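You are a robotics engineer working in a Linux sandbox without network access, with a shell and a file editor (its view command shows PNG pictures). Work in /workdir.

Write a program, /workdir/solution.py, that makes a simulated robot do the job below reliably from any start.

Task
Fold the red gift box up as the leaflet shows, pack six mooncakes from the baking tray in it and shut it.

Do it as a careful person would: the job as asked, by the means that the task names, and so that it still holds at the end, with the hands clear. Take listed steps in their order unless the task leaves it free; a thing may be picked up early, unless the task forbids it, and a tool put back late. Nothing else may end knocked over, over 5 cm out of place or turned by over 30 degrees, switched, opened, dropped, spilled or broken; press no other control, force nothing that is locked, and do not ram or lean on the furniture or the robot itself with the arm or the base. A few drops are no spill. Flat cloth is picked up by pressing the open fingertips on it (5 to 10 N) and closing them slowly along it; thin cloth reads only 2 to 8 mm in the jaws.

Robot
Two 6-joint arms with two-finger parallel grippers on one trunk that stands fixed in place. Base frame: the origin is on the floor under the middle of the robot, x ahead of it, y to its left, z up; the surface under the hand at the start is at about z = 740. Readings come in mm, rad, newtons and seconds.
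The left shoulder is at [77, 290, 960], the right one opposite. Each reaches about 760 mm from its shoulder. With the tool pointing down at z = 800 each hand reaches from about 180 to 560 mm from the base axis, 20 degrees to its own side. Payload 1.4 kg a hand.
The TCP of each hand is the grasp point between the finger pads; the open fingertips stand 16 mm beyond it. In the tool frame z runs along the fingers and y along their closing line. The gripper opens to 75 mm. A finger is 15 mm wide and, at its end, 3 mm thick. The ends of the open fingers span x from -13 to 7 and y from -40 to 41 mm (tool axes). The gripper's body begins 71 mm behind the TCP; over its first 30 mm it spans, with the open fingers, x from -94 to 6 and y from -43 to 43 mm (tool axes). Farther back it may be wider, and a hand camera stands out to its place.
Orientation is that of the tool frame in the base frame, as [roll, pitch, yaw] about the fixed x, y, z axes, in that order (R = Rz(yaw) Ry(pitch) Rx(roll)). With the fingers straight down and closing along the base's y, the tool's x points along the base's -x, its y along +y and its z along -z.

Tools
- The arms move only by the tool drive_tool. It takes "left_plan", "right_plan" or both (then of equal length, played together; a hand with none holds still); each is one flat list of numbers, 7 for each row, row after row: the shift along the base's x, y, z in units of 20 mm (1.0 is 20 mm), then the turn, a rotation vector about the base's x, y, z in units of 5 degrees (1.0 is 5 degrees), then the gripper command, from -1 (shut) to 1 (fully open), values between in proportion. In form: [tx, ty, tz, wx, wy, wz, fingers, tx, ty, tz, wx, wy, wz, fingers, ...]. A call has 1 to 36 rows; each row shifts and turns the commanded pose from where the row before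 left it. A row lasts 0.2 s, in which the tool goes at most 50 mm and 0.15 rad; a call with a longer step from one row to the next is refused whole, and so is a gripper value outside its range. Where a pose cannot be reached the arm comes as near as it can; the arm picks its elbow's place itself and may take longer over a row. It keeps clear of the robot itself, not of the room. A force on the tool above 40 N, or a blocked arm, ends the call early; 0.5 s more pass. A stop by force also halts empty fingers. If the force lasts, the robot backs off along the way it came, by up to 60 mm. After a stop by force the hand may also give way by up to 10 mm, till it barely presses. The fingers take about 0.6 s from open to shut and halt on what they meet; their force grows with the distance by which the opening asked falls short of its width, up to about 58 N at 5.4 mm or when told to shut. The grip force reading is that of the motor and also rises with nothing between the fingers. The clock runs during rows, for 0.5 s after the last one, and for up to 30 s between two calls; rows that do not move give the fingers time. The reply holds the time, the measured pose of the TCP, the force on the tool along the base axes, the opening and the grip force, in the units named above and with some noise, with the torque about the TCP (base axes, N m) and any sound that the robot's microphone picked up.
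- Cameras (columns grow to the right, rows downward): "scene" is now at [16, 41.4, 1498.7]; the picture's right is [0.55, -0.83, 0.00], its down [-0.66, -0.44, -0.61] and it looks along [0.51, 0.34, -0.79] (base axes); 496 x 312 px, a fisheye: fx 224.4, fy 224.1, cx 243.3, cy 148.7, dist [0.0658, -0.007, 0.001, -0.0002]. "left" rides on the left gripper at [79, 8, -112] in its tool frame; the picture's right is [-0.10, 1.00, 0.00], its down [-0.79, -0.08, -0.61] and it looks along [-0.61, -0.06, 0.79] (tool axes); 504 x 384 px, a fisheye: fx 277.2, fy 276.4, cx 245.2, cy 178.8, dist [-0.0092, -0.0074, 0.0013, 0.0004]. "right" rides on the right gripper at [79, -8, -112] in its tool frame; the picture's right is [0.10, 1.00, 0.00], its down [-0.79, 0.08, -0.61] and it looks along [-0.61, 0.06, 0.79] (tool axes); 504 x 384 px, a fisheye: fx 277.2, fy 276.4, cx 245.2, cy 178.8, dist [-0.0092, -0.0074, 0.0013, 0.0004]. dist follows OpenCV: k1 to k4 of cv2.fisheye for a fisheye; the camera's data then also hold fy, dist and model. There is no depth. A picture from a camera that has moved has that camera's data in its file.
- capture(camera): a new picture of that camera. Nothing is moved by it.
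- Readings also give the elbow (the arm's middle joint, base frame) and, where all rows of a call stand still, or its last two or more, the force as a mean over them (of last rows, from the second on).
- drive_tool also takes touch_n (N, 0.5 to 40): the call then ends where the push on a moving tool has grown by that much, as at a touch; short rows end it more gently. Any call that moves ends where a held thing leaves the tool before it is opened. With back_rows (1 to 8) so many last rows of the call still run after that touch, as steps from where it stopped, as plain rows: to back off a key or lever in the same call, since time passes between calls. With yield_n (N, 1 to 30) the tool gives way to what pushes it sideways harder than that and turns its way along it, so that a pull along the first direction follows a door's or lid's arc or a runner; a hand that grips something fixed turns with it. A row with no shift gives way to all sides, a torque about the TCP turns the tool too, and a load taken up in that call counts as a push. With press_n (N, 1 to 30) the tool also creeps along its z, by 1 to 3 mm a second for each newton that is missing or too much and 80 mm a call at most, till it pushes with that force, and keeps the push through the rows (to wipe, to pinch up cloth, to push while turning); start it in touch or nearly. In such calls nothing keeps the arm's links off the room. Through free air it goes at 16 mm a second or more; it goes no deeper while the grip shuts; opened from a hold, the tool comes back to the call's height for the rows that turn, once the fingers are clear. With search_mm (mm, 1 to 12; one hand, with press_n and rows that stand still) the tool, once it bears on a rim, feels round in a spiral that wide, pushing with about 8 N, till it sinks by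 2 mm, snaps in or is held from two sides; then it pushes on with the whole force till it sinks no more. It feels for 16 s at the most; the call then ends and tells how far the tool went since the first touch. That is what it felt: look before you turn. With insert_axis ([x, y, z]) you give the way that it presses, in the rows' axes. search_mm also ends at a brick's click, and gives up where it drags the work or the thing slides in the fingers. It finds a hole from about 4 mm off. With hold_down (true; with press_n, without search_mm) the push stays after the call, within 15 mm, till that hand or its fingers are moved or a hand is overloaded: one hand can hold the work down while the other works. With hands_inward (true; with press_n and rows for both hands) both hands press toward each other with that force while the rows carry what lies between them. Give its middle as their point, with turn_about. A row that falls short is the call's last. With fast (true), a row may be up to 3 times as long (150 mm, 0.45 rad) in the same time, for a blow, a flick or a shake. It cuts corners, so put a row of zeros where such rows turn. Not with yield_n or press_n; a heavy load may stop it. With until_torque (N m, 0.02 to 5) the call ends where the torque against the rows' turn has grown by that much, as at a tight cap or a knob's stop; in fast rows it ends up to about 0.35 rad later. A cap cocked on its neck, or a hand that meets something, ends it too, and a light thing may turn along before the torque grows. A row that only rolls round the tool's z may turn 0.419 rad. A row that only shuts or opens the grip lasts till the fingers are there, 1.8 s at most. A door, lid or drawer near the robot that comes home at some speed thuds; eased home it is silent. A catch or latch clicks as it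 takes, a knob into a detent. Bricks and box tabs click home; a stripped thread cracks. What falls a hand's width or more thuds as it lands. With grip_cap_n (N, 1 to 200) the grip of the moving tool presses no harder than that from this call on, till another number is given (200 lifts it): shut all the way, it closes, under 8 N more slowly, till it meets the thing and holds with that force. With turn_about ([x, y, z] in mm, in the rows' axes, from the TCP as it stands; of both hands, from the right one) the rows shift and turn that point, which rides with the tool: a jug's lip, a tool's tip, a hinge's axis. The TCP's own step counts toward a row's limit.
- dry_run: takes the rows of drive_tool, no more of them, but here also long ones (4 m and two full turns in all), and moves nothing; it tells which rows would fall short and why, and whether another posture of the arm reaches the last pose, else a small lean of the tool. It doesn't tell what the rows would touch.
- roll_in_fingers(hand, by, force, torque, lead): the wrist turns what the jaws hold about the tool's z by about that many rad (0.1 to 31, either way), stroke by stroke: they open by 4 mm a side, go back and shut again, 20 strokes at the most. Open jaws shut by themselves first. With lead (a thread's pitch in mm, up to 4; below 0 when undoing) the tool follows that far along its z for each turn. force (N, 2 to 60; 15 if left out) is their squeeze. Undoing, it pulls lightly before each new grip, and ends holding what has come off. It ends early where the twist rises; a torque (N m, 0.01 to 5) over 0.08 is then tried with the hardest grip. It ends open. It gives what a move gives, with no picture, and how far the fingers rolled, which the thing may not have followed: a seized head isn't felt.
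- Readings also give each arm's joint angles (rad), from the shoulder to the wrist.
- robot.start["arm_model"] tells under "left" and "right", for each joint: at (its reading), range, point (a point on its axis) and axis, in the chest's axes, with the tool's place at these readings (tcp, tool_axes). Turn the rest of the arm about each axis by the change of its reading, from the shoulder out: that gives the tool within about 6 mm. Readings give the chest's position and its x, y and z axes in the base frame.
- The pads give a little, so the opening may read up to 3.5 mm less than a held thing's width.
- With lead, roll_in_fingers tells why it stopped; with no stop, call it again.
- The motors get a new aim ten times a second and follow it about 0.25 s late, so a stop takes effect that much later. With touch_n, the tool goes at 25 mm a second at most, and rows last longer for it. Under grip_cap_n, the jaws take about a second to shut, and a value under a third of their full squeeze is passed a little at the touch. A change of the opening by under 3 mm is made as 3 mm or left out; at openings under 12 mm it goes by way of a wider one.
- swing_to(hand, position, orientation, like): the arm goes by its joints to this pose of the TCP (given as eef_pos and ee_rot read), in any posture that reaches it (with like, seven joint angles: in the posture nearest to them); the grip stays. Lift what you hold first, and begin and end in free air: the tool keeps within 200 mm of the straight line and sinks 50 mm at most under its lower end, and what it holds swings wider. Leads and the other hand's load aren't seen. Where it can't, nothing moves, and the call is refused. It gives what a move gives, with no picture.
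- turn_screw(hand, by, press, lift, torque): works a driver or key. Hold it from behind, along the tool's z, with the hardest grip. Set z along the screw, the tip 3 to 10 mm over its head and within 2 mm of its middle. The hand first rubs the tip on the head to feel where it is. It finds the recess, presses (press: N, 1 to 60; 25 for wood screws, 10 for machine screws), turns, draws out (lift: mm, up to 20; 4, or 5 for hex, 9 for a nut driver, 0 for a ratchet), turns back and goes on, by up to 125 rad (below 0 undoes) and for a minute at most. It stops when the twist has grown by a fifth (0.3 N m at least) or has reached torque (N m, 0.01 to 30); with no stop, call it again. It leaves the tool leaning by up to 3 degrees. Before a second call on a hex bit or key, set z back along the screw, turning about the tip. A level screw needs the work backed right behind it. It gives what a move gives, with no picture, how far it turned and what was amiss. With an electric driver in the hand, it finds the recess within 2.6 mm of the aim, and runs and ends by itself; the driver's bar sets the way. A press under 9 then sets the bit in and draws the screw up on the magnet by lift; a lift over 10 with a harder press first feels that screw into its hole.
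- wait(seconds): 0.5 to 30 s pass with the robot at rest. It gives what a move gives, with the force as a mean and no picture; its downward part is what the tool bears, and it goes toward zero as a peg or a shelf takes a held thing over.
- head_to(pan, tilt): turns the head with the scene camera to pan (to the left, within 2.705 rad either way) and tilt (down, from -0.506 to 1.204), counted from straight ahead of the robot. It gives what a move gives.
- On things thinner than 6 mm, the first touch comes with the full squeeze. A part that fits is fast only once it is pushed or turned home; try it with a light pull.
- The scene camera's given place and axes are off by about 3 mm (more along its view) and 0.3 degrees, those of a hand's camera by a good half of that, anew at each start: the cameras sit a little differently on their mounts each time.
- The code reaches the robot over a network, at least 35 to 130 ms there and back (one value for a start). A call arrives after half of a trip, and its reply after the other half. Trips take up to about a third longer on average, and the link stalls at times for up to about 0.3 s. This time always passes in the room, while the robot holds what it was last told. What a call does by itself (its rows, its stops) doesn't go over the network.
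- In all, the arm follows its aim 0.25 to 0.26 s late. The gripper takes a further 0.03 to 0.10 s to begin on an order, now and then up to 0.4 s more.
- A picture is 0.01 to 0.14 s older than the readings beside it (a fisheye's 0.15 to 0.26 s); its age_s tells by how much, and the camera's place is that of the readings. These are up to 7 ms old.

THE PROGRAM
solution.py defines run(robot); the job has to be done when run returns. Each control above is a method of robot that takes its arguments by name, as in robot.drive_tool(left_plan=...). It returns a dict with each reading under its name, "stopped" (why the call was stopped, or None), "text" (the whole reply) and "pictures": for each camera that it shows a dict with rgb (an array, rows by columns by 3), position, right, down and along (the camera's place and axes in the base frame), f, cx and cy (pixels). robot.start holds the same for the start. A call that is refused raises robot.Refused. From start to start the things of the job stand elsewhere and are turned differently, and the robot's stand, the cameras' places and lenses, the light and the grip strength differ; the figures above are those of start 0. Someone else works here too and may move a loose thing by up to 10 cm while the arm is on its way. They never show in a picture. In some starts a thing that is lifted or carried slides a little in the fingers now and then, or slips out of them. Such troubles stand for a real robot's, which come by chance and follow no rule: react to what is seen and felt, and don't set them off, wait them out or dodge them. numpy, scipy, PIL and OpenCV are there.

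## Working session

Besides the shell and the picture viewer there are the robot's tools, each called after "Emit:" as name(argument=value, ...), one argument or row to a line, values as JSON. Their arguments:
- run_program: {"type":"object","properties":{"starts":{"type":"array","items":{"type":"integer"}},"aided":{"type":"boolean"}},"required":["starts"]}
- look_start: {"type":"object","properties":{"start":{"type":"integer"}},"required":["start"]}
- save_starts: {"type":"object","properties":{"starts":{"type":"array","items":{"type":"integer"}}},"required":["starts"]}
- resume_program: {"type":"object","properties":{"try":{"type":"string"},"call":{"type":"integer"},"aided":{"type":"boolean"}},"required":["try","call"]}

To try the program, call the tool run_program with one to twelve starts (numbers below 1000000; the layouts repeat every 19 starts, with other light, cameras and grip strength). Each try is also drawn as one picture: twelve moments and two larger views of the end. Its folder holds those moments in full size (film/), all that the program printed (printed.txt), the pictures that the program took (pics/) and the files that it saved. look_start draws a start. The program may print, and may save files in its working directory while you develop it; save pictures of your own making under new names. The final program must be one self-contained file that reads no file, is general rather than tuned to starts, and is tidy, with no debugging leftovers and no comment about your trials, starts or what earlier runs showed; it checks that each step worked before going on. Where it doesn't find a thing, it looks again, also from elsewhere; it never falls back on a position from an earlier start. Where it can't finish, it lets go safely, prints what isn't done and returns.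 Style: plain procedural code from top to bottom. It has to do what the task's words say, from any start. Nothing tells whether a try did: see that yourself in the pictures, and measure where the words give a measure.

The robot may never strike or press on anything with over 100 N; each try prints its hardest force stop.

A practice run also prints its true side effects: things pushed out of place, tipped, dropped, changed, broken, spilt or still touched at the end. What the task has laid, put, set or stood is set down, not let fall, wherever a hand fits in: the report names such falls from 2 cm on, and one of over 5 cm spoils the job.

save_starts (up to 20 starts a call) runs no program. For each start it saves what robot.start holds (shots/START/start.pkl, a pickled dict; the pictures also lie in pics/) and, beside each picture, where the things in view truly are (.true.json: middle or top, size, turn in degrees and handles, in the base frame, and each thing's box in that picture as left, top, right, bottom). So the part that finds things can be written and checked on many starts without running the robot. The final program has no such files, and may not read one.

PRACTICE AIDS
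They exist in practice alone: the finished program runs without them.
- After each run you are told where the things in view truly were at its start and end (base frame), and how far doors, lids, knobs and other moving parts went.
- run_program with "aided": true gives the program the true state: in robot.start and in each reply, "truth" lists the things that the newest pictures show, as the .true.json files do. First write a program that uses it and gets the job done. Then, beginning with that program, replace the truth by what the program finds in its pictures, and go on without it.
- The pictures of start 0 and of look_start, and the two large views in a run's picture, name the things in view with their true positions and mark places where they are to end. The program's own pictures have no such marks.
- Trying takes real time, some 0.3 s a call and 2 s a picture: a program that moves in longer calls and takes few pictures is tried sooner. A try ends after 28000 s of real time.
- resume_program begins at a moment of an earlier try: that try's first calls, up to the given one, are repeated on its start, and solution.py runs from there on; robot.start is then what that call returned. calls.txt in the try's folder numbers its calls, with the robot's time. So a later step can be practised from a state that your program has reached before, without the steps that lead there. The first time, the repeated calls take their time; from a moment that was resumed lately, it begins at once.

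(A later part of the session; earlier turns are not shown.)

```bash
cd /workdir/src; cat p6_strokes.py
```

```text
# ---------------------------------------------------------------- strokes

RESTS = {"left": pose(turn(Z, 25) @ DOWN, (280, 410, 1000)), "right": pose(turn(Z, -5) @ DOWN, (300, -320, 1000))}
SIDES = {"left": 1, "right": -1}
HELD = ("table", *PANELS)
STIFFNESS = 1.1      # N mm that it takes to fold 1 mm of crease
CREASE_LENGTHS = {"side": 147, "ear": 46, "front": 203, "top": 198, "inner": 198, "back": 203, "lid": 194, "flap": 184, "wing": 131}


def moment(crease):
    return STIFFNESS * CREASE_LENGTHS[crease.split()[-1]]


def pointing(along, closing):
    """The tool's orientation with its fingers along one direction, closing as nearly as can be along another."""
    z = unit(along)
    x = unit(np.cross(closing, z))
    return np.column_stack([x, np.cross(z, x), z])


def on_box(rot, point, place, gap, push=(0, 0, 0), **more):
    """A waypoint given in the box frame: this point of the tool is to be at that place.  rot may be an array of them."""
    box, tool = box_pose(), np.tile(np.eye(4), (*rot.shape[:-2], 1, 1))
    tool[..., :3, :3], tool[..., :3, 3] = rot, place - rot @ point
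    return step_to(box @ tool, gap, np.array(push, float) @ box[:3, :3].T, **more)


def backed_off(point, by, speed=140):
    """A waypoint in free air, shifted from another."""
    return step_to(shifted(point.tool, by), point.gap, speed=speed, angles=point.angles)


def lowest_corner(rot, y):
    """The point of a fingertip's edge, this far from the tool's middle, that is nearest to the table."""
    return np.array([-6 * np.clip(8 * rot[2, 0], -1, 1), y, TIP])


def panel_at(panel, angles):
    return panel_poses({**bends(), **angles})[panel]


def lever(crease, angles, place):
    """How a place of the box moves as a crease bends, in mm for each rad."""
    frame = panel_at(crease, angles)
    return np.cross(frame[:3, :3] @ PANELS[crease].axis, place - carry(frame, PANELS[crease].pivot))


def hold_path(spot, rot, force, brace, flattened):
    """Press a panel onto the table with the shut fingers, which may flatten some creases."""
    def at(z, push=(0, 0, 0), **more):
        return on_box(rot, lowest_corner(rot, 0), np.r_[spot, z], 0, push, angles=flattened, **more)
    return [at(100), at(12, speed=60 if flattened else 100), at(CARD, speed=30), at(CARD, -force * Z, speed=60), at(CARD, np.r_[brace, -force], speed=60)]


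FLOOR_SPOTS = [(u, v) for u in (-42, 0, 42) for v in (-66, 0, 66)]


def holds(force, best, brace=(0, 0), spots=FLOOR_SPOTS, **flattened):
    """Ways to hold the box down, near the best spot if there is room."""
    leans = [(0, 0)] + [(lean, way) for lean in (14, 28, 40) for way in range(0, 360, 45)]
    return [(np.hypot(u - best[0], v - best[1]) / 12 + (lean / 12) ** 2,
             partial(hold_path, (u, v), turn(turn(Z, way)[0], lean) @ turn(Z, spin) @ DOWN, force, brace, flattened))
            for u, v in spots for lean, way in leans for spin in range(0, 360, 45)]


def in_wall(wall, spot):
    """The middle of an upright wall's thickness at a spot of the blank.  The front wall is double."""
    return carry(panel_at(wall, {wall: 90}), np.r_[spot, CARD / 2 + 3.5 * (wall == "front")])


def wall_grips(walls, pitches):
    """Ways to pinch one of these upright walls from above: cost, wall, spot and the tool's orientation."""
    grips = []
    for wall in walls:
        s = SIDES.get(wall.split()[0], 0)
        spots, across = ([(u, s * 118) for u in (-35, -10, 15, 35)], Y) if s else ([(-94, v) for v in (-60, -20, 20, 60)], X)
        grips += [((pitch / 18) ** 2, wall, spot, turn(across, pitch) @ pointing(-Z, flip * across)) for spot in spots for pitch in pitches for flip in (1, -1)]
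    return grips


def standing_walls():
    angles = bends()
    return [name + " side" for name in SIDES if angles[name + " side"] > 60] + ["front"] * int(angles["front"] > 78)


def clamp_path(wall, spot, rot, force):
    """Pinch a standing wall, which sets it upright, and press the box onto the table by it."""
    place = in_wall(wall, spot)

    def at(gap, back=0, push=(0, 0, 0), **more):
        return on_box(rot, (TIP + back) * Z, place, gap, push, **more)
    return [at(50, 85), at(50, speed=70, then=squeeze), at(0), at(0, 0, -force * Z, speed=60, angles={wall: 90})]


def clamps(force):
    """Ways to hold the box by a wall; best by one that leans outward."""
    return [(cost + np.clip(bends()[wall] - 74, 0, 10), partial(clamp_path, wall, spot, rot, force))
            for cost, wall, spot, rot in wall_grips(standing_walls(), range(-36, 37, 12))]


def lift_path(crease, panel, rim, inward, rot, grip, top):
    """Start a crease: the pad of one finger slides along the table against a panel's cut edge and takes it up by
    friction.  If the panel does not hang on the crease, the whole blank tilts up about it."""
    gap, down, hinge = 34, -6 * Z, PANELS[crease]
    sense = 1 if panel in with_children(crease) else -1
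    pad = lowest_corner(rot, -np.sign(rot[:, 1] @ inward) * gap / 2)
    rim = carry(panel_at(panel, {}), np.r_[rim, 0]) * (1, 1, 0)
    pull = 1.8 * moment(crease) / np.linalg.norm(lever(crease, {}, rim))

    def at(place, push=(0, 0, 0), along=0, **more):
        return on_box(turn(hinge.axis, sense * along) @ rot, pad, place, gap, push, **more)

    def raised(angle, share):
        bend = about(hinge.pivot, hinge.axis, sense * angle)
        changes = tipped(crease, angle) if sense < 0 else {crease: angle}
        push = grip * bend[:3, :3] @ inward + share * pull * bend[:3, 2]
        return at(carry(bend, rim), push, 0.85 * max(angle - 8, 0), speed=40 + 1.5 * angle, angles=changes)
    outside, rest = rim - 6 * inward, 0.5 * (top - 20)
    path = [at(outside + 70 * Z), at(outside + 9 * Z, speed=100), at(outside - Z, speed=25),
            at(outside, down, speed=40, then=partial(rests_on, level=0)),
            at(rim, down + 3 * inward, speed=25), at(rim, down + (grip + 1) * inward, speed=40)]
    path += [raised(angle, min(angle / 10, 1)) for angle in (0, 3, 8, 16, 24, 32, top)]
    path[-1].then = partial(keep_still, seconds=1)
    path += [raised(angle, 0) for angle in np.linspace(top, rest, 4)[1:]]
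    loose = backed_off(path[-1], -14 * box_pose()[:3, :3] @ inward, 40)
    return path + [loose, backed_off(loose, 60 * Z)]


def lifts(crease, rims, grip, top):
    """Ways to start a crease, at any of these places: cost, panel, place on its rim, and the direction onto it."""
    return [(cost + (pitch / 14) ** 2,
             partial(lift_path, crease, panel, rim, inward, turn(np.cross(inward, Z), 11) @ turn(inward, pitch) @ pointing(-Z, flip * inward), grip, top))
            for cost, panel, rim, inward in rims for pitch in range(-40, 41, 10) for flip in (1, -1)]


def tipped(crease, angle, raised=0):
    """What changes when the box tips up about a crease whose panel stays on the table."""
    hinge = PANELS[crease]
    middle = carry(box_pose() @ about(hinge.pivot, hinge.axis, -angle), np.zeros(3)) + raised * Z
    return {crease: angle, **dict(zip(("roll", "pitch", "x", "y", "z"), (*(-angle * hinge.axis[:2]), *middle)))}


def tilt_path(crease, wall, spot, rot, top):
    """Start a crease with the table's help: pinch a side wall hard and tip the box up about the crease."""
    hinge, place = PANELS[crease], in_wall(wall, spot)

    def at(angle, gap, back=0, **more):
        bend, raised = about(hinge.pivot, hinge.axis, -angle), min(angle / 4, 5)
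        changes = {**tipped(crease, angle, raised), wall: 90}
        return on_box(bend[:3, :3] @ rot, (TIP + back) * Z, carry(bend, place) + raised * Z, gap, angles=changes, **more)
    path = [at(0, 44, 90), at(0, 44, speed=70, then=squeeze)]
    path += [at(angle, 0, speed=70) for angle in np.linspace(0, top, 6)[1:]]
    path[-1].then = partial(keep_still, seconds=3)
    path += [at(angle, 0, speed=70) for angle in np.linspace(top, 0, 5)[1:]]
    path += [at(0, 44), at(0, 44, 75)]
    path[-1].angles = {crease: 0.55 * (top - 20)}
    return path


def contact(crease, panel, angles, rim, inward, rot, overlap, finger=0):
    """Where a fingertip must be to bear on a panel's outer face, reaching over a place of its rim, and the force that
    folds the crease from there.  A finger that stands steeper than the panel bears on the rim with its flank."""
    def part(vectors, direction, least):
        return np.maximum(vectors @ direction, least)[..., None]
    frame = panel_at(panel, angles)
    edge, normal, across, along = carry(frame, np.r_[rim, 0]), frame[:3, 2], frame[:3, :3] @ inward, rot[..., 2]
    steep = part(along, -normal, 0)
    way = np.where(steep, along, across)
    tip = edge + way * np.minimum(overlap / np.hypot(steep, part(way, across, 0.4)), (edge[2] - 1.5) / part(way, -Z, 0.01))
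    press = unit(normal * part(along, across, 0.05) + across * steep)
    used = FINGER * finger >= abs(finger) if finger else FINGER != 0
    points = (HAND_CENTRES[used] - TIP * Z) @ np.swapaxes(rot, -1, -2) + (tip - edge)[..., None, :]
    depths = [(points @ d + HAND_RADII[used]) / part(press, d, 0.01) for d in (normal, across)]
    tip = tip - press * np.minimum(*depths).max(-1, keepdims=True)
    push = unit(press + 0.35 * normal)
    arm = (lever(crease, angles, np.where(steep, edge, tip)) * push).sum(-1, keepdims=True)
    return tip, push * np.minimum(moment(crease) / np.maximum(arm, 1), 9)


def overhang(rot, normal):
    """By how much the shut fingers, 29 mm up, stand out beyond their tips in a direction."""
    reach = (normal @ rot) @ HAND_CENTRES.T + HAND_RADII
    return reach[..., HAND_CENTRES[:, 2] == -13].max(-1) - reach[..., HAND_CENTRES[:, 2] == 15].max(-1)


def sweep_path(crease, rim, inward, pushes, by_tip, fixed, rots):
    """Fold a crease by pushing its panel with the shut fingers, then let it spring back.  Each push is given by how far
    the fingers reach over the rim, early and late, the angles that it goes to and springs back to, its number of steps, and the seconds
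    that it is held.  Each waypoint has its own orientation.  by_tip asks that the fingers' flanks stay off the rim."""
    rots, start, path = iter(rots), bends()[crease], []

    def at(angle, share=1, away=0, up=0, **more):
        rot, angles = next(rots), {**fixed, crease: angle}
        tip, push = contact(crease, crease, angles, rim, inward, rot, np.interp(angle, (15, 60), overlap))
        tip = tip - away * unit(push * (1, 1, 0.2))
        tip[..., 2] = np.maximum(tip[..., 2], 1 + 6 * abs(rot[..., 2, 0])) + up
        normal = panel_at(crease, angles)[:3, 2]
        askew = np.degrees(np.maximum(np.arccos(np.clip(unit(push) @ normal, -1, 1)), 0.85 * np.arcsin(np.clip(overhang(rot, normal) / 36, 0, 1))))
        cost = np.max(share) * (np.maximum(overhang(rot, normal) + 3, 0) / 1.8 if by_tip else askew / 10) ** 2
        return on_box(rot, TIP * Z, tip, 0, share * push, angles=angles, cost=cost, **more)
    for overlap, top, rest, steps, seconds in pushes:
        path += [at(start, 0, 13, up, speed=140) for up in (80, 45, 10) if not path]
        path += [at(start, 0, 13, speed=40, then=got_there), at(start, np.array([0.5, 0.5, 0]), speed=40)]
        path += [at(angle, speed=70, guessed=True) for angle in np.linspace(start, top, steps + 1)[1:]]
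        path += [at(top, guessed=True, then=partial(keep_still, seconds=seconds))] if seconds else []
        path += [at(angle, 0, speed=90) for angle in np.linspace(top, rest, steps // 2 + 1)[1:-1]] + [at(rest, 0, 13, speed=90)]
        start = rest
    return path + [at(start, 0, 13, up, speed=140) for up in (35, 70)]


def keep_still(hand, seconds):
    if seconds:
        act("wait", seconds=seconds)
        log('wait', tstr())  #D


LOCKED = {"front": 90, "top": 84, "inner": 96, "left side": 90, "right side": 90, "left front ear": 90, "right front ear": 90}


def lock_path(v, rot):
    """Raise the front wall and roll its inner wall over the ears with the leading finger.  The other finger comes to
    stand just behind the wall.  Then press the double wall home."""
    finger = np.sign(rot[0, 1])
    front, top, inner = start = [max(bends()[name], 0) for name in ("front", "top", "inner")]

    def at(front, top, inner, share=1, away=0, overlap=19, **more):
        angles, fold = {"front": front, "top": top, "inner": inner}, top + inner
        crease = "front" if front < 90 or fold < start[1] + start[2] + 1 else "top" if top < 90 or inner <= start[2] else "inner"
        tip, push = contact(crease, "inner", angles, (-179, v), X, rot, np.interp(front, (25, 70), (24, overlap)), finger)
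        tip = tip - away * unit(push)
        gap = np.interp(fold, (15, 75), (14, 62)) if crease != "inner" else min(tip[0] + 78 + np.interp(fold, (90, 120), (22, 10)), 62)
        push = share * push * (crease != "inner", 1, 1) + np.interp(fold, (45, 75), (0, 2.5)) * min(share, 1) * X
        return on_box(rot, np.array([0, finger * gap / 2, TIP]), tip, gap, push, angles=angles, speed=60, **more)

    def down(overlap, share=1):
        return [at(90, 90, angle, share, overlap=overlap, guessed=True) for angle in (inner + 15, inner + 30)]

    def roll_on(hand):
        """Ears that were pushed inward may lie under the inner wall: ease off so that they spring back, and press anew."""
        for overlap in (15, 11):
            if tip_in_box(hand)[2] > 40:
                follow(hand, [at(90, 50, inner, 0, overlap=overlap), at(90, 70, inner, 0.5, overlap=overlap),
                              at(90, 90, inner, overlap=overlap, guessed=True), *down(overlap, 1.4)])
        return bool(tip_in_box(hand)[2] < 40) and set_opening(hand, 27)
    first = at(*start, 0, 14)
    path = [backed_off(first, -60 * first.tool[:3, 2]), first, at(*start, 0.4)]
    path += [at(angle, top, inner, guessed=True) for angle in np.linspace(front, 90, int(abs(90 - front) / 16) + 2)[1:]]
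    path += [at(90, angle, inner, guessed=True) for angle in range(15, 91, 15) if angle > top + 5] + down(19)
    path[-1].then = roll_on
    path += [on_box(rot, TIP * Z, np.array([-66.5, v, z]), 27, -11 * Z, speed=40, angles={**LOCKED, "inner": 60}) for z in (30, 10)]
    path[-1].then = squeeze_home
    return path + press_path(v, rot)[1:]


def press_path(v, rot):
    """Squeeze the double wall so that its tabs stand over their slots, draw them in by sliding down it, and press on
    its top so that they click."""
    def at(z, gap, down=0, **more):
        return on_box(rot, TIP * Z, np.array([-73, v, z]), gap, -down * Z, angles=LOCKED, **more)
    path = [at(100, 40), at(25, 26, speed=60, then=partial(squeeze, force=13)), at(8, 0, 24, speed=50), at(8, 0, speed=60),
            at(8, 26, speed=60), at(68, 26, then=partial(set_opening, gap=4))]
    return path + [at(54, 4, speed=30), at(54, 4, 20, speed=50, then=partial(keep_still, seconds=0.5)), at(54, 4), at(85, 4)]


def squeeze_home(hand):
    """Squeeze the double wall until its two layers meet; between squeezes the fingers slide deeper."""
    goal, last = S.goal[hand], np.inf
    for more in (3, 6, 9, 9):
        if not squeeze(hand):
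            return False
        gap = S.now[hand + "_finger_gap"]
        if gap < 10.5 or 13.5 > gap > last - 0.7:
            box_may_have_moved(5)
            learn(lambda: tip_in_box(hand)[0] + 73, 1.5)
            return set_opening(hand, 22)
        last = gap
        if not (set_opening(hand, gap + 9) and go(hand, step_to(goal.tool, push=goal.push - more * Z))):
            return False
    return False


def set_opening(hand, gap):
    S.holding.discard(hand)
    return send({hand: [(S.aim[hand], gap)] * 3}, grip_cap_n=200)


def squeeze(hand, force=200):
    """Shut the fingers with this force where the hand is."""
    shut = send({hand: [(S.aim[hand], 0)] * 7}, grip_cap_n=force)
    S.holding.add(hand)
    return shut


def twist_path(crease, panel, spot, rot, course, hold, opening, slip=0):
    """Pinch a panel at a spot and carry it through a course of a crease's angles, then back to where it will rest.
    rot is the tool's orientation as it would be on the flat blank.  With slip, the pinch is light, and the panel makes
    that share of its turn between the fingers."""
    grasp, rest = pose(rot, np.r_[spot, CARD / 2] - TIP * rot[:, 2]), max(0.55 * (course[-1] - 12), bends()[crease])
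    axis = (box_pose() @ panel_at(crease, {}))[:3, :3] @ PANELS[crease].axis

    def at(angle, gap, back=0, **more):
        tool = nudged(box_pose() @ panel_at(panel, {crease: angle}) @ grasp, np.r_[0, 0, 0, -slip * (angle - course[0]) * axis])
        return step_to(shifted(tool, -back * tool[:3, 2]), gap, angles={crease: angle}, **more)
    path = [at(course[0], opening, 70), at(course[0], opening, speed=70, then=partial(squeeze, force=9 if slip else 200))]
    path += [at(angle, 0) for angle in course[1:]]
    path[-1].then = partial(keep_still, seconds=hold)
    return path + [at(angle, 0) for angle in np.linspace(course[-1], rest, 6)[1:]] + [at(rest, 30), at(rest, 30, 60)]


def at_place(place):
    """The changes that put the box at an x, y and yaw."""
    return dict(zip(("x", "y", "yaw"), place))


def on_the_way(target, share):
    return at_place(box_place() * (1 - share) + share * np.array(target))


def drag_path(rot, way):
    """Slide the flat blank along a way, with both open fingertips pressing on its floor.  They slip as they go."""
    start = box_pose() @ pose(rot, CARD * Z - rot @ lowest_corner(rot, 0))
    friction = 3.5 * unit(way)

    def at(share, up=0, push=(0, 0, 0), **more):
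        changes = on_the_way(box_place() + way, share)
        return step_to(shifted(start, (1.4 * share - 0.2) * way + up * Z), 70, push, angles=changes, **more)
    path = [at(0, 95), at(0, 10), at(0, speed=30), at(0, 0, -9 * Z, speed=60)]
    path += [at(share, 0, friction - 9 * Z, speed=60) for share in (0.25, 0.5, 0.75, 1)]
    return path + [at(1, 0, -9 * Z), at(1, speed=60), at(1, 20, speed=60), at(1, 95)]


BLANK_MIDDLE, BLANK_RADIUS = 55 * X, 145


def shoved(rim, inward, angle):
    """How the flat blank moves as a push on its rim turns it: about a point beyond its middle."""
    return about(BLANK_MIDDLE + BLANK_RADIUS ** 2 / np.cross(rim - BLANK_MIDDLE, inward)[2] * np.cross(Z, inward), Z, angle)


def shoved_place(rim, inward, angle):
    return np.r_[(box_pose() @ shoved(rim, inward, angle))[:2, 3], box_place()[2] + angle]


def shove_path(rim, inward, rot, angle):
    """Turn the flat blank: the shut fingers slide along the table and push its cut edge."""
    def at(share, away=2, up=0, down=0, along=0, **more):
        motion = shoved(rim, inward, share * angle)
        return on_box(motion[:3, :3] @ rot, lowest_corner(rot, 0), carry(motion, rim - away * inward) + up * Z, 0,
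                      along * motion[:3, :3] @ inward - down * Z, angles=at_place(shoved_place(rim, inward, share * angle)), **more)
    path = [at(0, 9, 80), at(0, 9, 9, speed=100), at(0, 9, -1, speed=25), at(0, 9, down=5, speed=40)]
    path += [at(share, down=5, along=3, speed=50) for share in np.linspace(0, 1, 5)]
    return path + [at(1, down=5), at(1, 3, speed=60), at(1, 9, 10, speed=60), at(1, 9, 80)]


def shift_path(wall, spot, rot, target):
    """Slide the box to another pose (x, y, yaw), pinching a standing wall at this spot; rot is the tool's in the wall's frame."""
    grasp = panel_at(wall, {}) @ pose(rot, np.r_[spot, CARD / 2] - TIP * rot[:, 2])

    def at(share, gap, back=0, **more):
        changes = on_the_way(target, share)
        return step_to(box_pose(shape_with(changes)[BOX]) @ grasp @ pose(place=-back * Z), gap, angles=changes, **more)
    path = [at(0, 44, 90), at(0, 44, speed=70, then=partial(squeeze, force=15))]
    return path + [at(share, 0, speed=60) for share in (0.25, 0.5, 0.75, 1)] + [at(1, 44), at(1, 44, 80)]


CAKE_GRIP, CAKE_GIVE = 4.6, 0.5      # N to hold a cake with, and mm that it gives for each N
SLOTS, WAYSIDE = [(-32, 60), (28, 60), (-32, -60), (28, 0), (28, -60), (-32, 0)], (18, 0)


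def over_cake(rot, foot, gap, up=0, **more):
    """A waypoint with the fingers round a cake that stands on this point (base frame), or so far above that."""
    tool = np.tile(np.eye(4), (*rot.shape[:-2], 1, 1))
    tool[..., :3, :3], tool[..., :3, 3] = rot, foot + (15 + up) * Z - 10 * rot[..., 2]
    return step_to(tool, gap, **more)


def cake_path(name, slot, first, second):
    """Take a cake with the first orientation and set it into a slot of the box with the second."""
    start, end = S.cakes[name], carry(box_pose(), (*slot, CARD))
    swing, way, carried = to_rotvec(second @ first.T), np.linalg.norm(end - start), partial(over_cake, gap=None, held=CAKE_WIDTH)
    path = [over_cake(first, start, 72, 75), over_cake(first, start, 66, 32, speed=80, then=settle),
            over_cake(first, start, 66, speed=50, then=take_cake), carried(first, start, up=38, speed=70)]
    for t in np.linspace(0, 1, 7)[1:]:
        foot = start + t * (end - start)
        outside = np.max(np.abs(carry(inverse(box_pose()), foot)[:2]) - (80, 103))
        path.append(carried(from_rotvec(t * swing) @ first, foot, up=38 if outside > 35 + way / 6 else 64, speed=130))
    return path + [carried(second, end, up=60, then=settle), carried(second, end, up=30, speed=60), carried(second, end, up=-1, speed=35, then=release_cake),
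                   over_cake(second, end, 55, 30, speed=60, held=0), over_cake(second, end, 55, 80)]


def take_cake(hand):
    """Close on a cake just so far that it is held without a dent.  As the fingers make no small steps, they come to
    each narrower opening from a wider one."""
    gap = CAKE_WIDTH - 1.8
    for widest in (5, 2, 2):
        if not send({hand: [(S.aim[hand], gap + 3.3 * more) for more in (5, 4, 3, 3, 2, 2, 1, 1, 1, 0, 0, 0) if more <= widest]}):
            return False
        lacking = CAKE_GRIP - S.now[hand + "_grip_force"]
        if lacking < 1.5:
            S.holding.add(hand)
            return True
        gap -= min(CAKE_GIVE * lacking, 1.5)
    set_opening(hand, 62)
    return False


def release_cake(hand):
    log('   release, off by', carry(tool_pose(hand), TIP * Z) - carry(S.goal[hand].tool, TIP * Z))  #D
    S.holding.discard(hand)
    send({hand: [(S.aim[hand], 55)] * 5})


PROPPED = 63      # the lid's angle at which the back wall is propped


def handed_over(start):
    """The lid's angle at which one hand takes it from the other."""
    return max(34, start[1] + 8)


def swing_path(v, start, rots):
    """Hook the flap, and pull the back wall upright and the lid over.  The last two waypoints let go."""
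    rots, (back, lid, flap) = iter(rots), start

    def at(crease, angles, share=1, away=0, up=0, **more):
        rot, angles = next(rots), dict(zip(("back", "lid", "flap"), angles))
        tip, push = contact(crease, "flap", angles, (311, v), -X, rot, 16)
        cost = (np.maximum(overhang(rot, panel_at("flap", angles)[:3, 2]) + 3, 0) / (1.8 if angles["lid"] > 25 else 7)) ** 2
        return on_box(rot, TIP * Z, tip - away * unit(push * (1, 1, 0.2)) + up * Z, 0, share * push, angles=angles, cost=cost, **more)
    path = [at("back", start, 0, 14, up, speed=speed) for up, speed in ((70, 140), (35, 140), (0, 70))]
    path += [at("back", (back + t * (90 - back), lid + 6 * t, flap + 8 * t), t, speed=70, guessed=t > 0) for t in np.linspace(0, 1, 6)]
    path += [at("lid", (90, angle, flap + 8), speed=70, guessed=True) for angle in np.linspace(lid + 6, handed_over(start), 3)[1:]]
    return path + [at("lid", (90, handed_over(start) + 4, flap + 8), 0, up=up) for up in (22, 50)]


def tuck_path(v, rot, start):
    """Take the lid over with one finger on the flap and lower it.  With the back wall propped, after the sixth
    waypoint, that finger pushes the flap in behind the front wall while the other keeps the lid down and presses it home."""
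    finger, spot, rest = -np.sign(rot[0, 1]), np.array([293, v, 0]), start[2]
    across, rising = -finger * rot[:, 1], panel_at("lid", {"back": 90, "lid": 70})
    gap = (carry(panel_at("flap", {"back": 90, "lid": 70, "flap": 110}), spot) - rising[:3, 3]) @ rising[:3, 2] / -(across @ rising[:3, 2])
    corner = lowest_corner(rot, finger * gap / 2)

    def at(lid, flap, share=1, by=(0, 0, 0), **more):
        angles = {"back": 90, "lid": lid, "flap": flap}
        place = carry(panel_at("flap", angles), spot)
        arms = [lever(name, angles, place) for name in ("lid", "flap")]
        push = np.linalg.solve([*arms, Y], [moment("lid") * (1.3 if lid <= PROPPED else 1.6), moment("flap") * min((flap - rest) / 65, 0.8), 0])
        return on_box(rot, corner, place + by, gap, share * push, angles=angles, **more)

    def on_top(u, z, lid, down=0, **more):
        angles = {"back": 90, "lid": lid, "flap": 100 if lid < 90 else 92}
        return on_box(rot, corner * (1, -1, 1), np.array([u, v, z]), gap, -down * Z, angles=angles, **more)
    path = [at(handed_over(start), rest + 8, 0, (0, 0, up), speed=speed) for up, speed in ((55, 140), (15, 90))]
    path += [at(lid, rest + 8, speed=60, guessed=True) for lid in np.linspace(handed_over(start) + 4, PROPPED, 4)]
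    path += [at(lid, flap, speed=70, guessed=True) for lid, flap in ((64, 108), (68, 118), (73, 118), (78, 116))]
    return path + [on_top(-58, 76, 80, 3, speed=40), on_top(-58, 52, 90, 4, speed=40),
                   on_top(-58, 52, 90, 7, speed=40, then=partial(keep_still, seconds=4)), on_top(-58, 52, 90), on_top(-64, 100, 90, speed=60)]


def pat_path(v, rot):
    """Press the shut lid down near its front edge."""
    def at(z, down=0, **more):
        return on_box(rot, lowest_corner(rot, 0), np.array([-55, v, z]), 0, -down * Z, angles={"back": 90, "lid": 90}, **more)
    return [at(135), at(80), at(52, speed=30), at(52, 8, speed=40, then=partial(keep_still, seconds=3)), at(52), at(115, speed=60)]


def prop_path(v, rot, rest):
    """Stand the open fingers firmly on the table, so that their straight edges touch the back wall's top from behind."""
    rise = rot[:, 2] * 46 / rot[2, 2]
    place = np.array([78.5 - rise[0], v - rise[1], 30 * abs(rot[2, 1])])

    def at(back, z, push=(0, 0, 0), **more):
        return on_box(rot, np.array([6, 0, TIP]), place + (back, 0, z), 60, push, angles={"back": 90, "lid": PROPPED, "flap": rest + 8}, **more)
    return [at(30, 75), at(12, 25), at(4, 10, speed=60), at(-2, 4, speed=30), at(-2, 0, speed=30), at(-2, 0, -18 * Z, speed=60)]


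def props(v, rest):
    """Ways to prop the back wall."""
    return [(abs(aside) / 6 + (lean / 6) ** 2 + (roll / 6) ** 2, partial(prop_path, v + aside, turn(Y, -lean) @ turn(X, roll) @ DOWN, rest))
            for aside in (0, -15, 15) for lean in (2, 8, 14) for roll in (0, -10, 10, -20, 20)]
```

```bash
cd /workdir/src; cat p7_steps.py
```

```text
# ---------------------------------------------------------------- making a stroke

def go_to_rest(hand):
    if np.linalg.norm(difference(tool_pose(hand), RESTS[hand])) > 25:
        travel(hand, RESTS[hand], 75)


def retreat(hand):
    """Let go, draw the fingers back and take the hand to its rest."""
    tool = tool_pose(hand)
    if hand in S.holding or S.now[hand + "_grip_force"] > 2 and S.now[hand + "_finger_gap"] > 1.5:
        set_opening(hand, min(S.now[hand + "_finger_gap"] + 12, 75))
    if room_from_things(arm_now(hand)[0], {}, ())[0] < 30:
        go(hand, step_to(tool, speed=60), step_to(shifted(tool, 15 * Z - 55 * tool[:3, 2]), speed=70))
    go_to_rest(hand)


GAZE = (0.35, 1.1)


def gaze(pan, tilt):
    if S.gaze != (pan, tilt):
        act("head_to", pan=pan, tilt=tilt)
        S.gaze = pan, tilt


def find_box():
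    """With the hands at rest, see where the box is and how it stands; if need be, with the head turned."""
    for pan, tilt in (GAZE, (0.7, 1.0), (0.0, 1.0), GAZE):
        gaze(pan, tilt)
        if look("scene") > 0.7:
            return gaze(*GAZE)
    raise Failed("the box is not to be seen")


def glance(hand):
    """Look with a hand's camera and, if that leaves doubt, with the head's.  Returns the hand's picture."""
    agreement, view = look(hand), S.view
    if agreement < 0.8:
        look("scene")
    return view


def inspect(hand, target, away, unlike=None):
    """Look at a point with a hand's camera, from a pose that suits the arm and differs from an earlier one."""
    tools = np.tile(np.eye(4), (len(ROTATIONS), 1, 1))
    tools[:, :3, :3], tools[:, :3, 3] = ROTATIONS, target - ROTATIONS @ (-0.45 * away, 0, away)
    index, own, tight, _, q = fitting(hand, step_to(tools, 75), ())
    if not len(index):
        return None
    pick = index[np.argmin(own + 4 * tight + np.abs(q[:, 5]) / 10 + (0 if unlike is None else np.abs(TURNS[unlike, index] - 55) / 3))]
    travel(hand, tools[pick], 75)
    glance(hand)
    return pick


def loose_cakes(view):
    """The cakes in a picture that are not in their slots."""
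    box = inverse(box_pose())
    return [foot for foot in find_cakes(view) if all(np.linalg.norm(carry(box, foot)[:2] - spot) > 25 for spot in S.packed)]


def note_loose_cakes(cakes):
    note_cakes({f"cake {i}": foot for i, foot in enumerate(cakes[:CAKES - len(S.packed)])})
    if len(S.cakes) == CAKES and not any(map(in_box, cakes)):
        note_tray(cakes[:CAKES])


def views_from_elsewhere():
    for pan, tilt in ((-0.1, 1.0), (0.5, 0.8)):
        gaze(pan, tilt)
        yield take_picture("scene")
    for hand in HANDS:
        yield take_picture(hand)
    for hand in HANDS:
        inspect(hand, box_pose()[:3, 3], 150)
        go_to_rest(hand)
        yield S.view


def find_loose_cakes():
    """Find the cakes that are yet to be packed in the last picture; look from elsewhere while some are missing."""
    cakes, views = loose_cakes(S.view), views_from_elsewhere()
    while len(cakes) + len(S.packed) < CAKES and (view := next(views, None)):
        cakes += [foot for foot in loose_cakes(view) if all(np.linalg.norm(foot - known) > 35 for known in cakes)]
    gaze(*GAZE)
    if not cakes and len(S.packed) < CAKES:
        raise Failed("no mooncake is to be seen")
    note_loose_cakes(cakes)


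def confirm():
    """Look closely at panels that have moved and were not seen since."""
    for hand in HANDS:
        if S.unseen:
            log('UNSEEN', S.unseen)  #D
            index = list(PANELS).index(min(S.unseen))
            inspect(hand, (placed_panels(S.mean[BOX], S.mean[BENDS])[index] @ PANEL_BLOCKS[index][0])[:3, 3], 110)
            go_to_rest(hand)
    S.unseen = {}


def check_unchanged(shape):
    """Break off if the box's pose and creases are no longer those that a stroke was planned for."""
    change = S.mean[:len(SHAPE)] - shape
    if np.linalg.norm(change[[0, 1, 5]] * (1, 1, 2)) > 12:
        raise Interrupted("the box has moved")
    unsure = DOUBLE_WALL if bends()["front"] > 78 else ("top",)
    if any(abs(by) > 12 for name, by in zip(CREASES, change[BENDS]) if name in S.worked and name not in unsure):
        raise Interrupted("a panel has moved")


def approach(hand, stroke, looking=True):
    """Take a hand to the start of a stroke and look from there.  Returns the stroke's path as it is after the look."""
    shape = shape_with({})
    travel(hand, stroke()[0].tool, stroke()[0].gap)
    S.view = glance(hand) if looking else S.view
    check_unchanged(shape)
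    if not allowed(hand, stroke()):
        raise Interrupted("the arm cannot follow")
    return stroke()


def must_follow(hand, path):
    if not follow(hand, path):
        raise Interrupted("a stroke was cut short")


def back_out(hand, path):
    """Take a hand back along the path by which it came."""
    go(hand, *[step_to(point.tool, point.gap, speed=80) for point in path[-2::-1]])


def shaken(changes, touched):
    """After a stroke, grow less sure of the box's place and of the creases, most of those that bore the stroke."""
    bearing = [PANELS[name].parent for name in CREASES if name in changes]
    for name, angle in bends().items():
        doubt(name, 6 if name in bearing else 3 if name in touched or abs(angle) > 5 else 0)
    box_may_have_moved(4)
    to_be_seen(changes)


def work_on(creases):
    """Note the creases that a stroke bends, and those that bear it.  Only these are expected to be found changed."""
    S.worked = {name for crease in CREASES if crease in creases for name in (crease, PANELS[crease].parent)}


def carry_out(hand, stroke, hold, touched):
    """Make a stroke while the other hand holds the box, if it takes that; take the hands away and see what came of it."""
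    before, held, changes = bends(), {}, {}
    work_on(stroke()[-1].angles)
    try:
        if hold:
            holding = approach(other(hand), hold)
            held = holding[-1].angles
            must_follow(other(hand), holding)
            expect(held, 2)
            box_may_have_moved(3)
        path = approach(hand, stroke, "back" not in held)
        changes = {name: value for name, value in path[-1].angles.items() if name not in held}
        S.guesses = [changes]
        must_follow(hand, path)
        expect(changes, 8)
        S.guesses = [{name: before[name] for name in changes if name in CREASES}]
    finally:
        expect({name: before[name] for name in held}, 4)
        shaken(changes, touched)
    if hold:
        back_out(other(hand), holding)
    close_up = take_picture(hand)
    go_to_rest(hand)
    go_to_rest(other(hand))
    find_box()
    cakes = loose_cakes(S.view)
    if len(cakes) + len(S.packed) >= CAKES:
        note_loose_cakes(cakes)
    recognise(close_up)
    confirm()


def no_way():
    raise Interrupted("no pose of the hands fits")


def planned(cost, make=no_way):
    """A plan: what it costs, and the function that carries it out."""
    return SimpleNamespace(cost=cost, make=make if np.isfinite(cost) else no_way)


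def plan(choices, touched, hold_choices=None):
    """The cost of the best way to make a stroke, and a function that makes it."""
    cost, hand, stroke, hold = choose(choices, ("table", *touched), hold_choices)
    return planned(cost, partial(carry_out, hand, stroke, hold, touched))


# ---------------------------------------------------------------- folding

def plan_side_lift(name):
    s, far = SIDES[name], other(name) + " side"
    if far in standing_walls():
        return plan_tilt(name + " side", (50, 42))
    rims = [(abs(u) / 20, far, (u, -s * 151.2), s * Y) for u in (0, -45, 45)]
    return plan(lifts(name + " side", rims, 7 if bends()[far] < 6 else 4, 40), list(PANELS),
                holds(18, (0, 126 * s), (0, -2 * s), [(u, 126 * s) for u in (0, -35, 35)]))


def plan_side_sweep(name):
    """A side that lies low is first raised with little overlap.  Its ears end up bent a little outward."""
    s, crease = SIDES[name], name + " side"
    pushes = [((np.clip(1.05 * bends()[crease] - 2, 5, 14), 14), 65, 29, 4, 0)] * int(bends()[crease] < 25) + [((15, 15), 158, 88, 8, 14)]
    ears = {ear: -18 for ear in with_children(crease)[1:] if abs(bends()[ear]) < 20}
    choices = [(cost + abs(u) / 20, stroke) for u in (0, -45, 45)
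               for cost, stroke in steered(partial(sweep_path, crease, (u, s * 151.2), -s * Y, pushes, False, ears), ("table", *with_children(crease)))]
    return plan(choices, with_children(crease), holds(20, (0, -66 * s), (0, 2 * s)))


def plan_ear(name, end):
    s, crease = SIDES[name], f"{name} {end} ear"
    e, top, seconds = (-1, 144, 3) if end == "front" else (1, 152, 2)
    stroke = partial(sweep_path, crease, (e * 123, s * 143), -s * Y, [((34, 28), top, 0.57 * top, 10, seconds)], True, {})
    return plan(steered(stroke, ("table", "floor", crease, end)), ["floor", crease, end], holds(14, (0, -66 * s)) + [(cost + 6, hold) for cost, hold in clamps(8)])


def plan_tilt(crease, tops):
    walls = [wall for wall in standing_walls() if wall != "front" and not S.packed]
    return plan([(cost / 2 + (tops[0] - top) / 2, partial(tilt_path, crease, wall, spot, rot, top))
                 for top in tops for cost, wall, spot, rot in wall_grips(walls, range(-56, 57, 7))], [*walls, "floor"])


def astride_front(path, places):
    """Ways to take a path with the fingers on both sides of the front wall, best at the first of these places."""
    return [(abs(v - places[0]) / 30 + (pitch / 14) ** 2 + (lean / 6) ** 2, partial(path, v, turn(Y, -lean) @ turn(X, pitch) @ pointing(-Z, flip * X)))
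            for v in places for pitch in range(-36, 37, 12) for lean in (0, 8, -8) for flip in (1, -1)]


FRONT_TOUCHED = [*with_children("front"), "left front ear", "right front ear", "floor"]


def plan_front_roll():
    return plan(astride_front(lock_path, (0, -28, 28)), FRONT_TOUCHED, clamps(12))


def plan_front_press():
    """Press on the locked wall over one tab, and the next time over the other."""
    return plan(astride_front(press_path, np.array([55, 40, 20]) * (-1) ** S.setbacks), FRONT_TOUCHED)


def plan_wing_start(name):
    s, wing = SIDES[name], name + " wing"
    return plan([((105 - top) / 4 + ((pitch - 10) / 25) ** 2 + abs(u - 225) / 15,
                  partial(twist_path, wing, wing, (u, s * 111), turn(Z, s * pitch) @ pointing(-s * Y, flip * Z), np.linspace(45, top, 4), 1, 75))
                 for top in (105, 90, 75) for u in (210, 228) for pitch in range(-10, 51, 10) for flip in (1, -1)], with_children("back"))


def plan_wing_sweep(name):
    s, wing = SIDES[name], name + " wing"
    flat = {name: 0 for name in ("back", "lid") if name == "back" or bends()[name] > 6}
    stroke = partial(sweep_path, wing, (200, s * 138.6), -s * Y, [((14, 14), 165, 98, 8, 5)], False, flat)
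    spots = [(u, v * s) for u in (145, 185, 225) for v in (-60, -10, 40, 75)]
    return plan(steered(stroke, ("table", wing, "lid")), [wing, "lid"], holds(18, (200, -10 * s), (0, 2 * s), spots, **flat))


def plan_back():
    course = np.linspace(bends()["back"], 90, 7)
    choices = [(6 * slip + (pitch / 20) ** 2 + (225 - u) / 15,
                partial(twist_path, "back", name + " wing", (u, s * 114), turn(Z, s * pitch) @ pointing(-s * Y, flip * Z), course, 3, 44, slip))
               for name, s in SIDES.items() for u in (205, 225) for pitch in range(-30, 31, 10) for flip in (1, -1) for slip in (0.25, 0.45, 0.65)]
    return plan(choices, with_children("back"), holds(15, (0, 0)) + clamps(8))


def plan_flap():
    grips = [(pitch, v) for pitch in range(-100, 101, 10) for v in ((-68, -30, 30, 68) if abs(pitch) < 40 else (68 * np.sign(pitch),))]
    return plan([((100 - top) / 3 + start / 15,
                  partial(twist_path, "flap", "flap", (288, v), turn(Z, pitch) @ pointing(-X, flip * Z), np.linspace(start, top, 5), 0, 60 + start / 3))
                 for top in (100, 90, 80) for start in (0, 25, 45) for pitch, v in grips for flip in (1, -1)], with_children("back"))


# ---------------------------------------------------------------- moving the box to where the arms can work

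def way_cramped(target):
    return max(cramped(on_the_way(target, share)) for share in (0.35, 0.7, 1))


def remoteness(place, target):
    return np.linalg.norm(np.subtract(place, target) * (1, 1, 3))


def plan_shift(target):
    """Pinch a standing wall and slide the box to the target, or a good part of the way."""
    grips = [(wall, (u, s * 122), -s * Y) for name, s in SIDES.items() for wall in {name + " side"} & set(standing_walls()) for u in (0, -40, 40)]
    grips += [("front", (u, v), X) for v in (0, -60, 60) for u in (-98, -110) if "front" in standing_walls()]
    return plan([((pitch / 18) ** 2 + 60 * (1 - share) + (spot[0] == -110) * 3,
                  partial(shift_path, wall, spot, turn(Z, pitch) @ pointing(inward, flip * Z), tuple(on_the_way(target, share).values())))
                 for wall, spot, inward in grips for pitch in range(-45, 46, 15) for flip in (1, -1) for share in (1, 0.5)],
                [*with_children("front"), "left side", "right side"])


def plan_slide(target):
    """Drag or shove the flat blank nearer to the target."""
    here, choices = box_place(), []
    far = remoteness(here, target)
    for share in (1, 0.5):
        way = np.r_[target[:2] - here[:2], 0] * share * min(1, 120 / far)
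        cost = 50 * remoteness(here + way, target) / far + way_cramped(here + way)
        choices += [(cost + (lean / 16) ** 2, partial(drag_path, turn(Z, spin) @ turn(Y, -lean) @ DOWN, way))
                    for spin in range(0, 360, 20) for lean in range(-24, 37, 12)]
        angle = np.clip(target[2] - here[2], -25, 25) * share
        for u, v in ((-155, 97.7), (-95, 149.2), (215, 138.6), (290, 86.5)) if abs(angle) > 3 else ():
            s = np.sign(angle * (BLANK_MIDDLE[0] - u))
            rim, inward = np.array([u, s * v, 0]), -s * Y
            cost = 50 * remoteness(shoved_place(rim, inward, angle), target) / far + way_cramped(shoved_place(rim, inward, angle))
            choices += [(cost + (pitch / 16) ** 2 + (lean / 16) ** 2,
                         partial(shove_path, rim, inward, turn(X, s * lean) @ turn(inward, pitch) @ pointing(-Z, flip * inward), angle))
                        for pitch in range(-40, 41, 10) for lean in (0, 12, -12, 24, -24) for flip in (1, -1)]
    return plan(choices, list(PANELS))


def cost_if(changes, planner):
    """What a step would cost with these changes to the box."""
    mean = S.mean
    S.mean = np.r_[shape_with(changes), mean[len(SHAPE):]]
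    cost, S.mean = planner().cost, mean
    return cost


def plan_ahead(*steps):
    """The cost of the worst of several steps, each given as the changes made till then and its planner."""
    worst = 0
    for changes, planner in steps:
        worst = max(worst, cost_if(changes, planner)) if np.isfinite(worst) else worst
    return SimpleNamespace(cost=worst, make=lambda: None)


def better_place(planner, places, cost_here):
    """Near one of the places that suit a step, where the box has room and the step costs least; None to stay."""
    near = np.mgrid[-60:61:20, -60:61:20, -20:21:10].reshape(3, -1).T
    spots = np.vstack([place + near for place in places])
    odds = np.concatenate([3 * rank + np.linalg.norm(near * (1, 1, 3), axis=1) / 8 for rank in range(len(places))])
    odds += [remoteness(spot, box_place()) / 40 + cramped(at_place(spot)) + way_cramped(spot) for spot in spots]
    best, found = (cost_here - SHIFT_COST, None), 0
    for _ in range(16):
        pick = odds.argmin()
        if odds[pick] >= best[0] or found == 3:
            break
        cost = cost_if(at_place(spots[pick]), planner)
        found += np.isfinite(cost)
        log('   place', spots[pick], round(odds[pick]), np.round(cost))  #D
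        best = min(best, (cost + odds[pick], spots[pick]), key=lambda b: b[0])
        odds += 12 * np.exp(-(np.linalg.norm((spots - spots[pick]) * (1, 1, 3), axis=1) / 35) ** 2)
        odds[pick] = np.inf
    return best[1]


SHIFT_COST = 25


def make_room_for(planner, places):
    """Plan a step, after moving the box if the arms work much better elsewhere."""
    step, target = planner(), None
    for _ in range(8):
        if target is None or remoteness(target, box_place()) < 15:
            target = better_place(planner, places, step.cost)
        if target is None:
            break
        shift = plan_shift(target) if standing_walls() else plan_slide(target)
        log('MOVE', box_place(), target, step.cost, shift.cost)  #D
        if not np.isfinite(shift.cost):
            break
        shift.make()
        S.guesses = []
        step = planner()
        if step.cost < SHIFT_COST + 15:
            break
    return step


def clear_hands():
    """Take both hands away, the upper one first."""
    for hand in 2 * sorted(HANDS, key=lambda hand: -tool_pose(hand)[2, 3]):
        with suppress(Interrupted):
            retreat(hand)


def attempt(what, planner, places):
    """Make one try at a step, and tell whether it ran to its end.  If not, take the hands away and look afresh."""
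    log('=====', what)  #D
    S.guesses = []
    try:
        make_room_for(planner, places).make()
        return True
    except Interrupted as trouble:
        print(f"Broken off while {what}: {trouble}.")
        log('TROUBLE', trouble)  #D
        clear_hands()
        box_may_have_moved(6)
        find_box()
        with suppress(Interrupted):
            find_loose_cakes()
            confirm()
        return False
```

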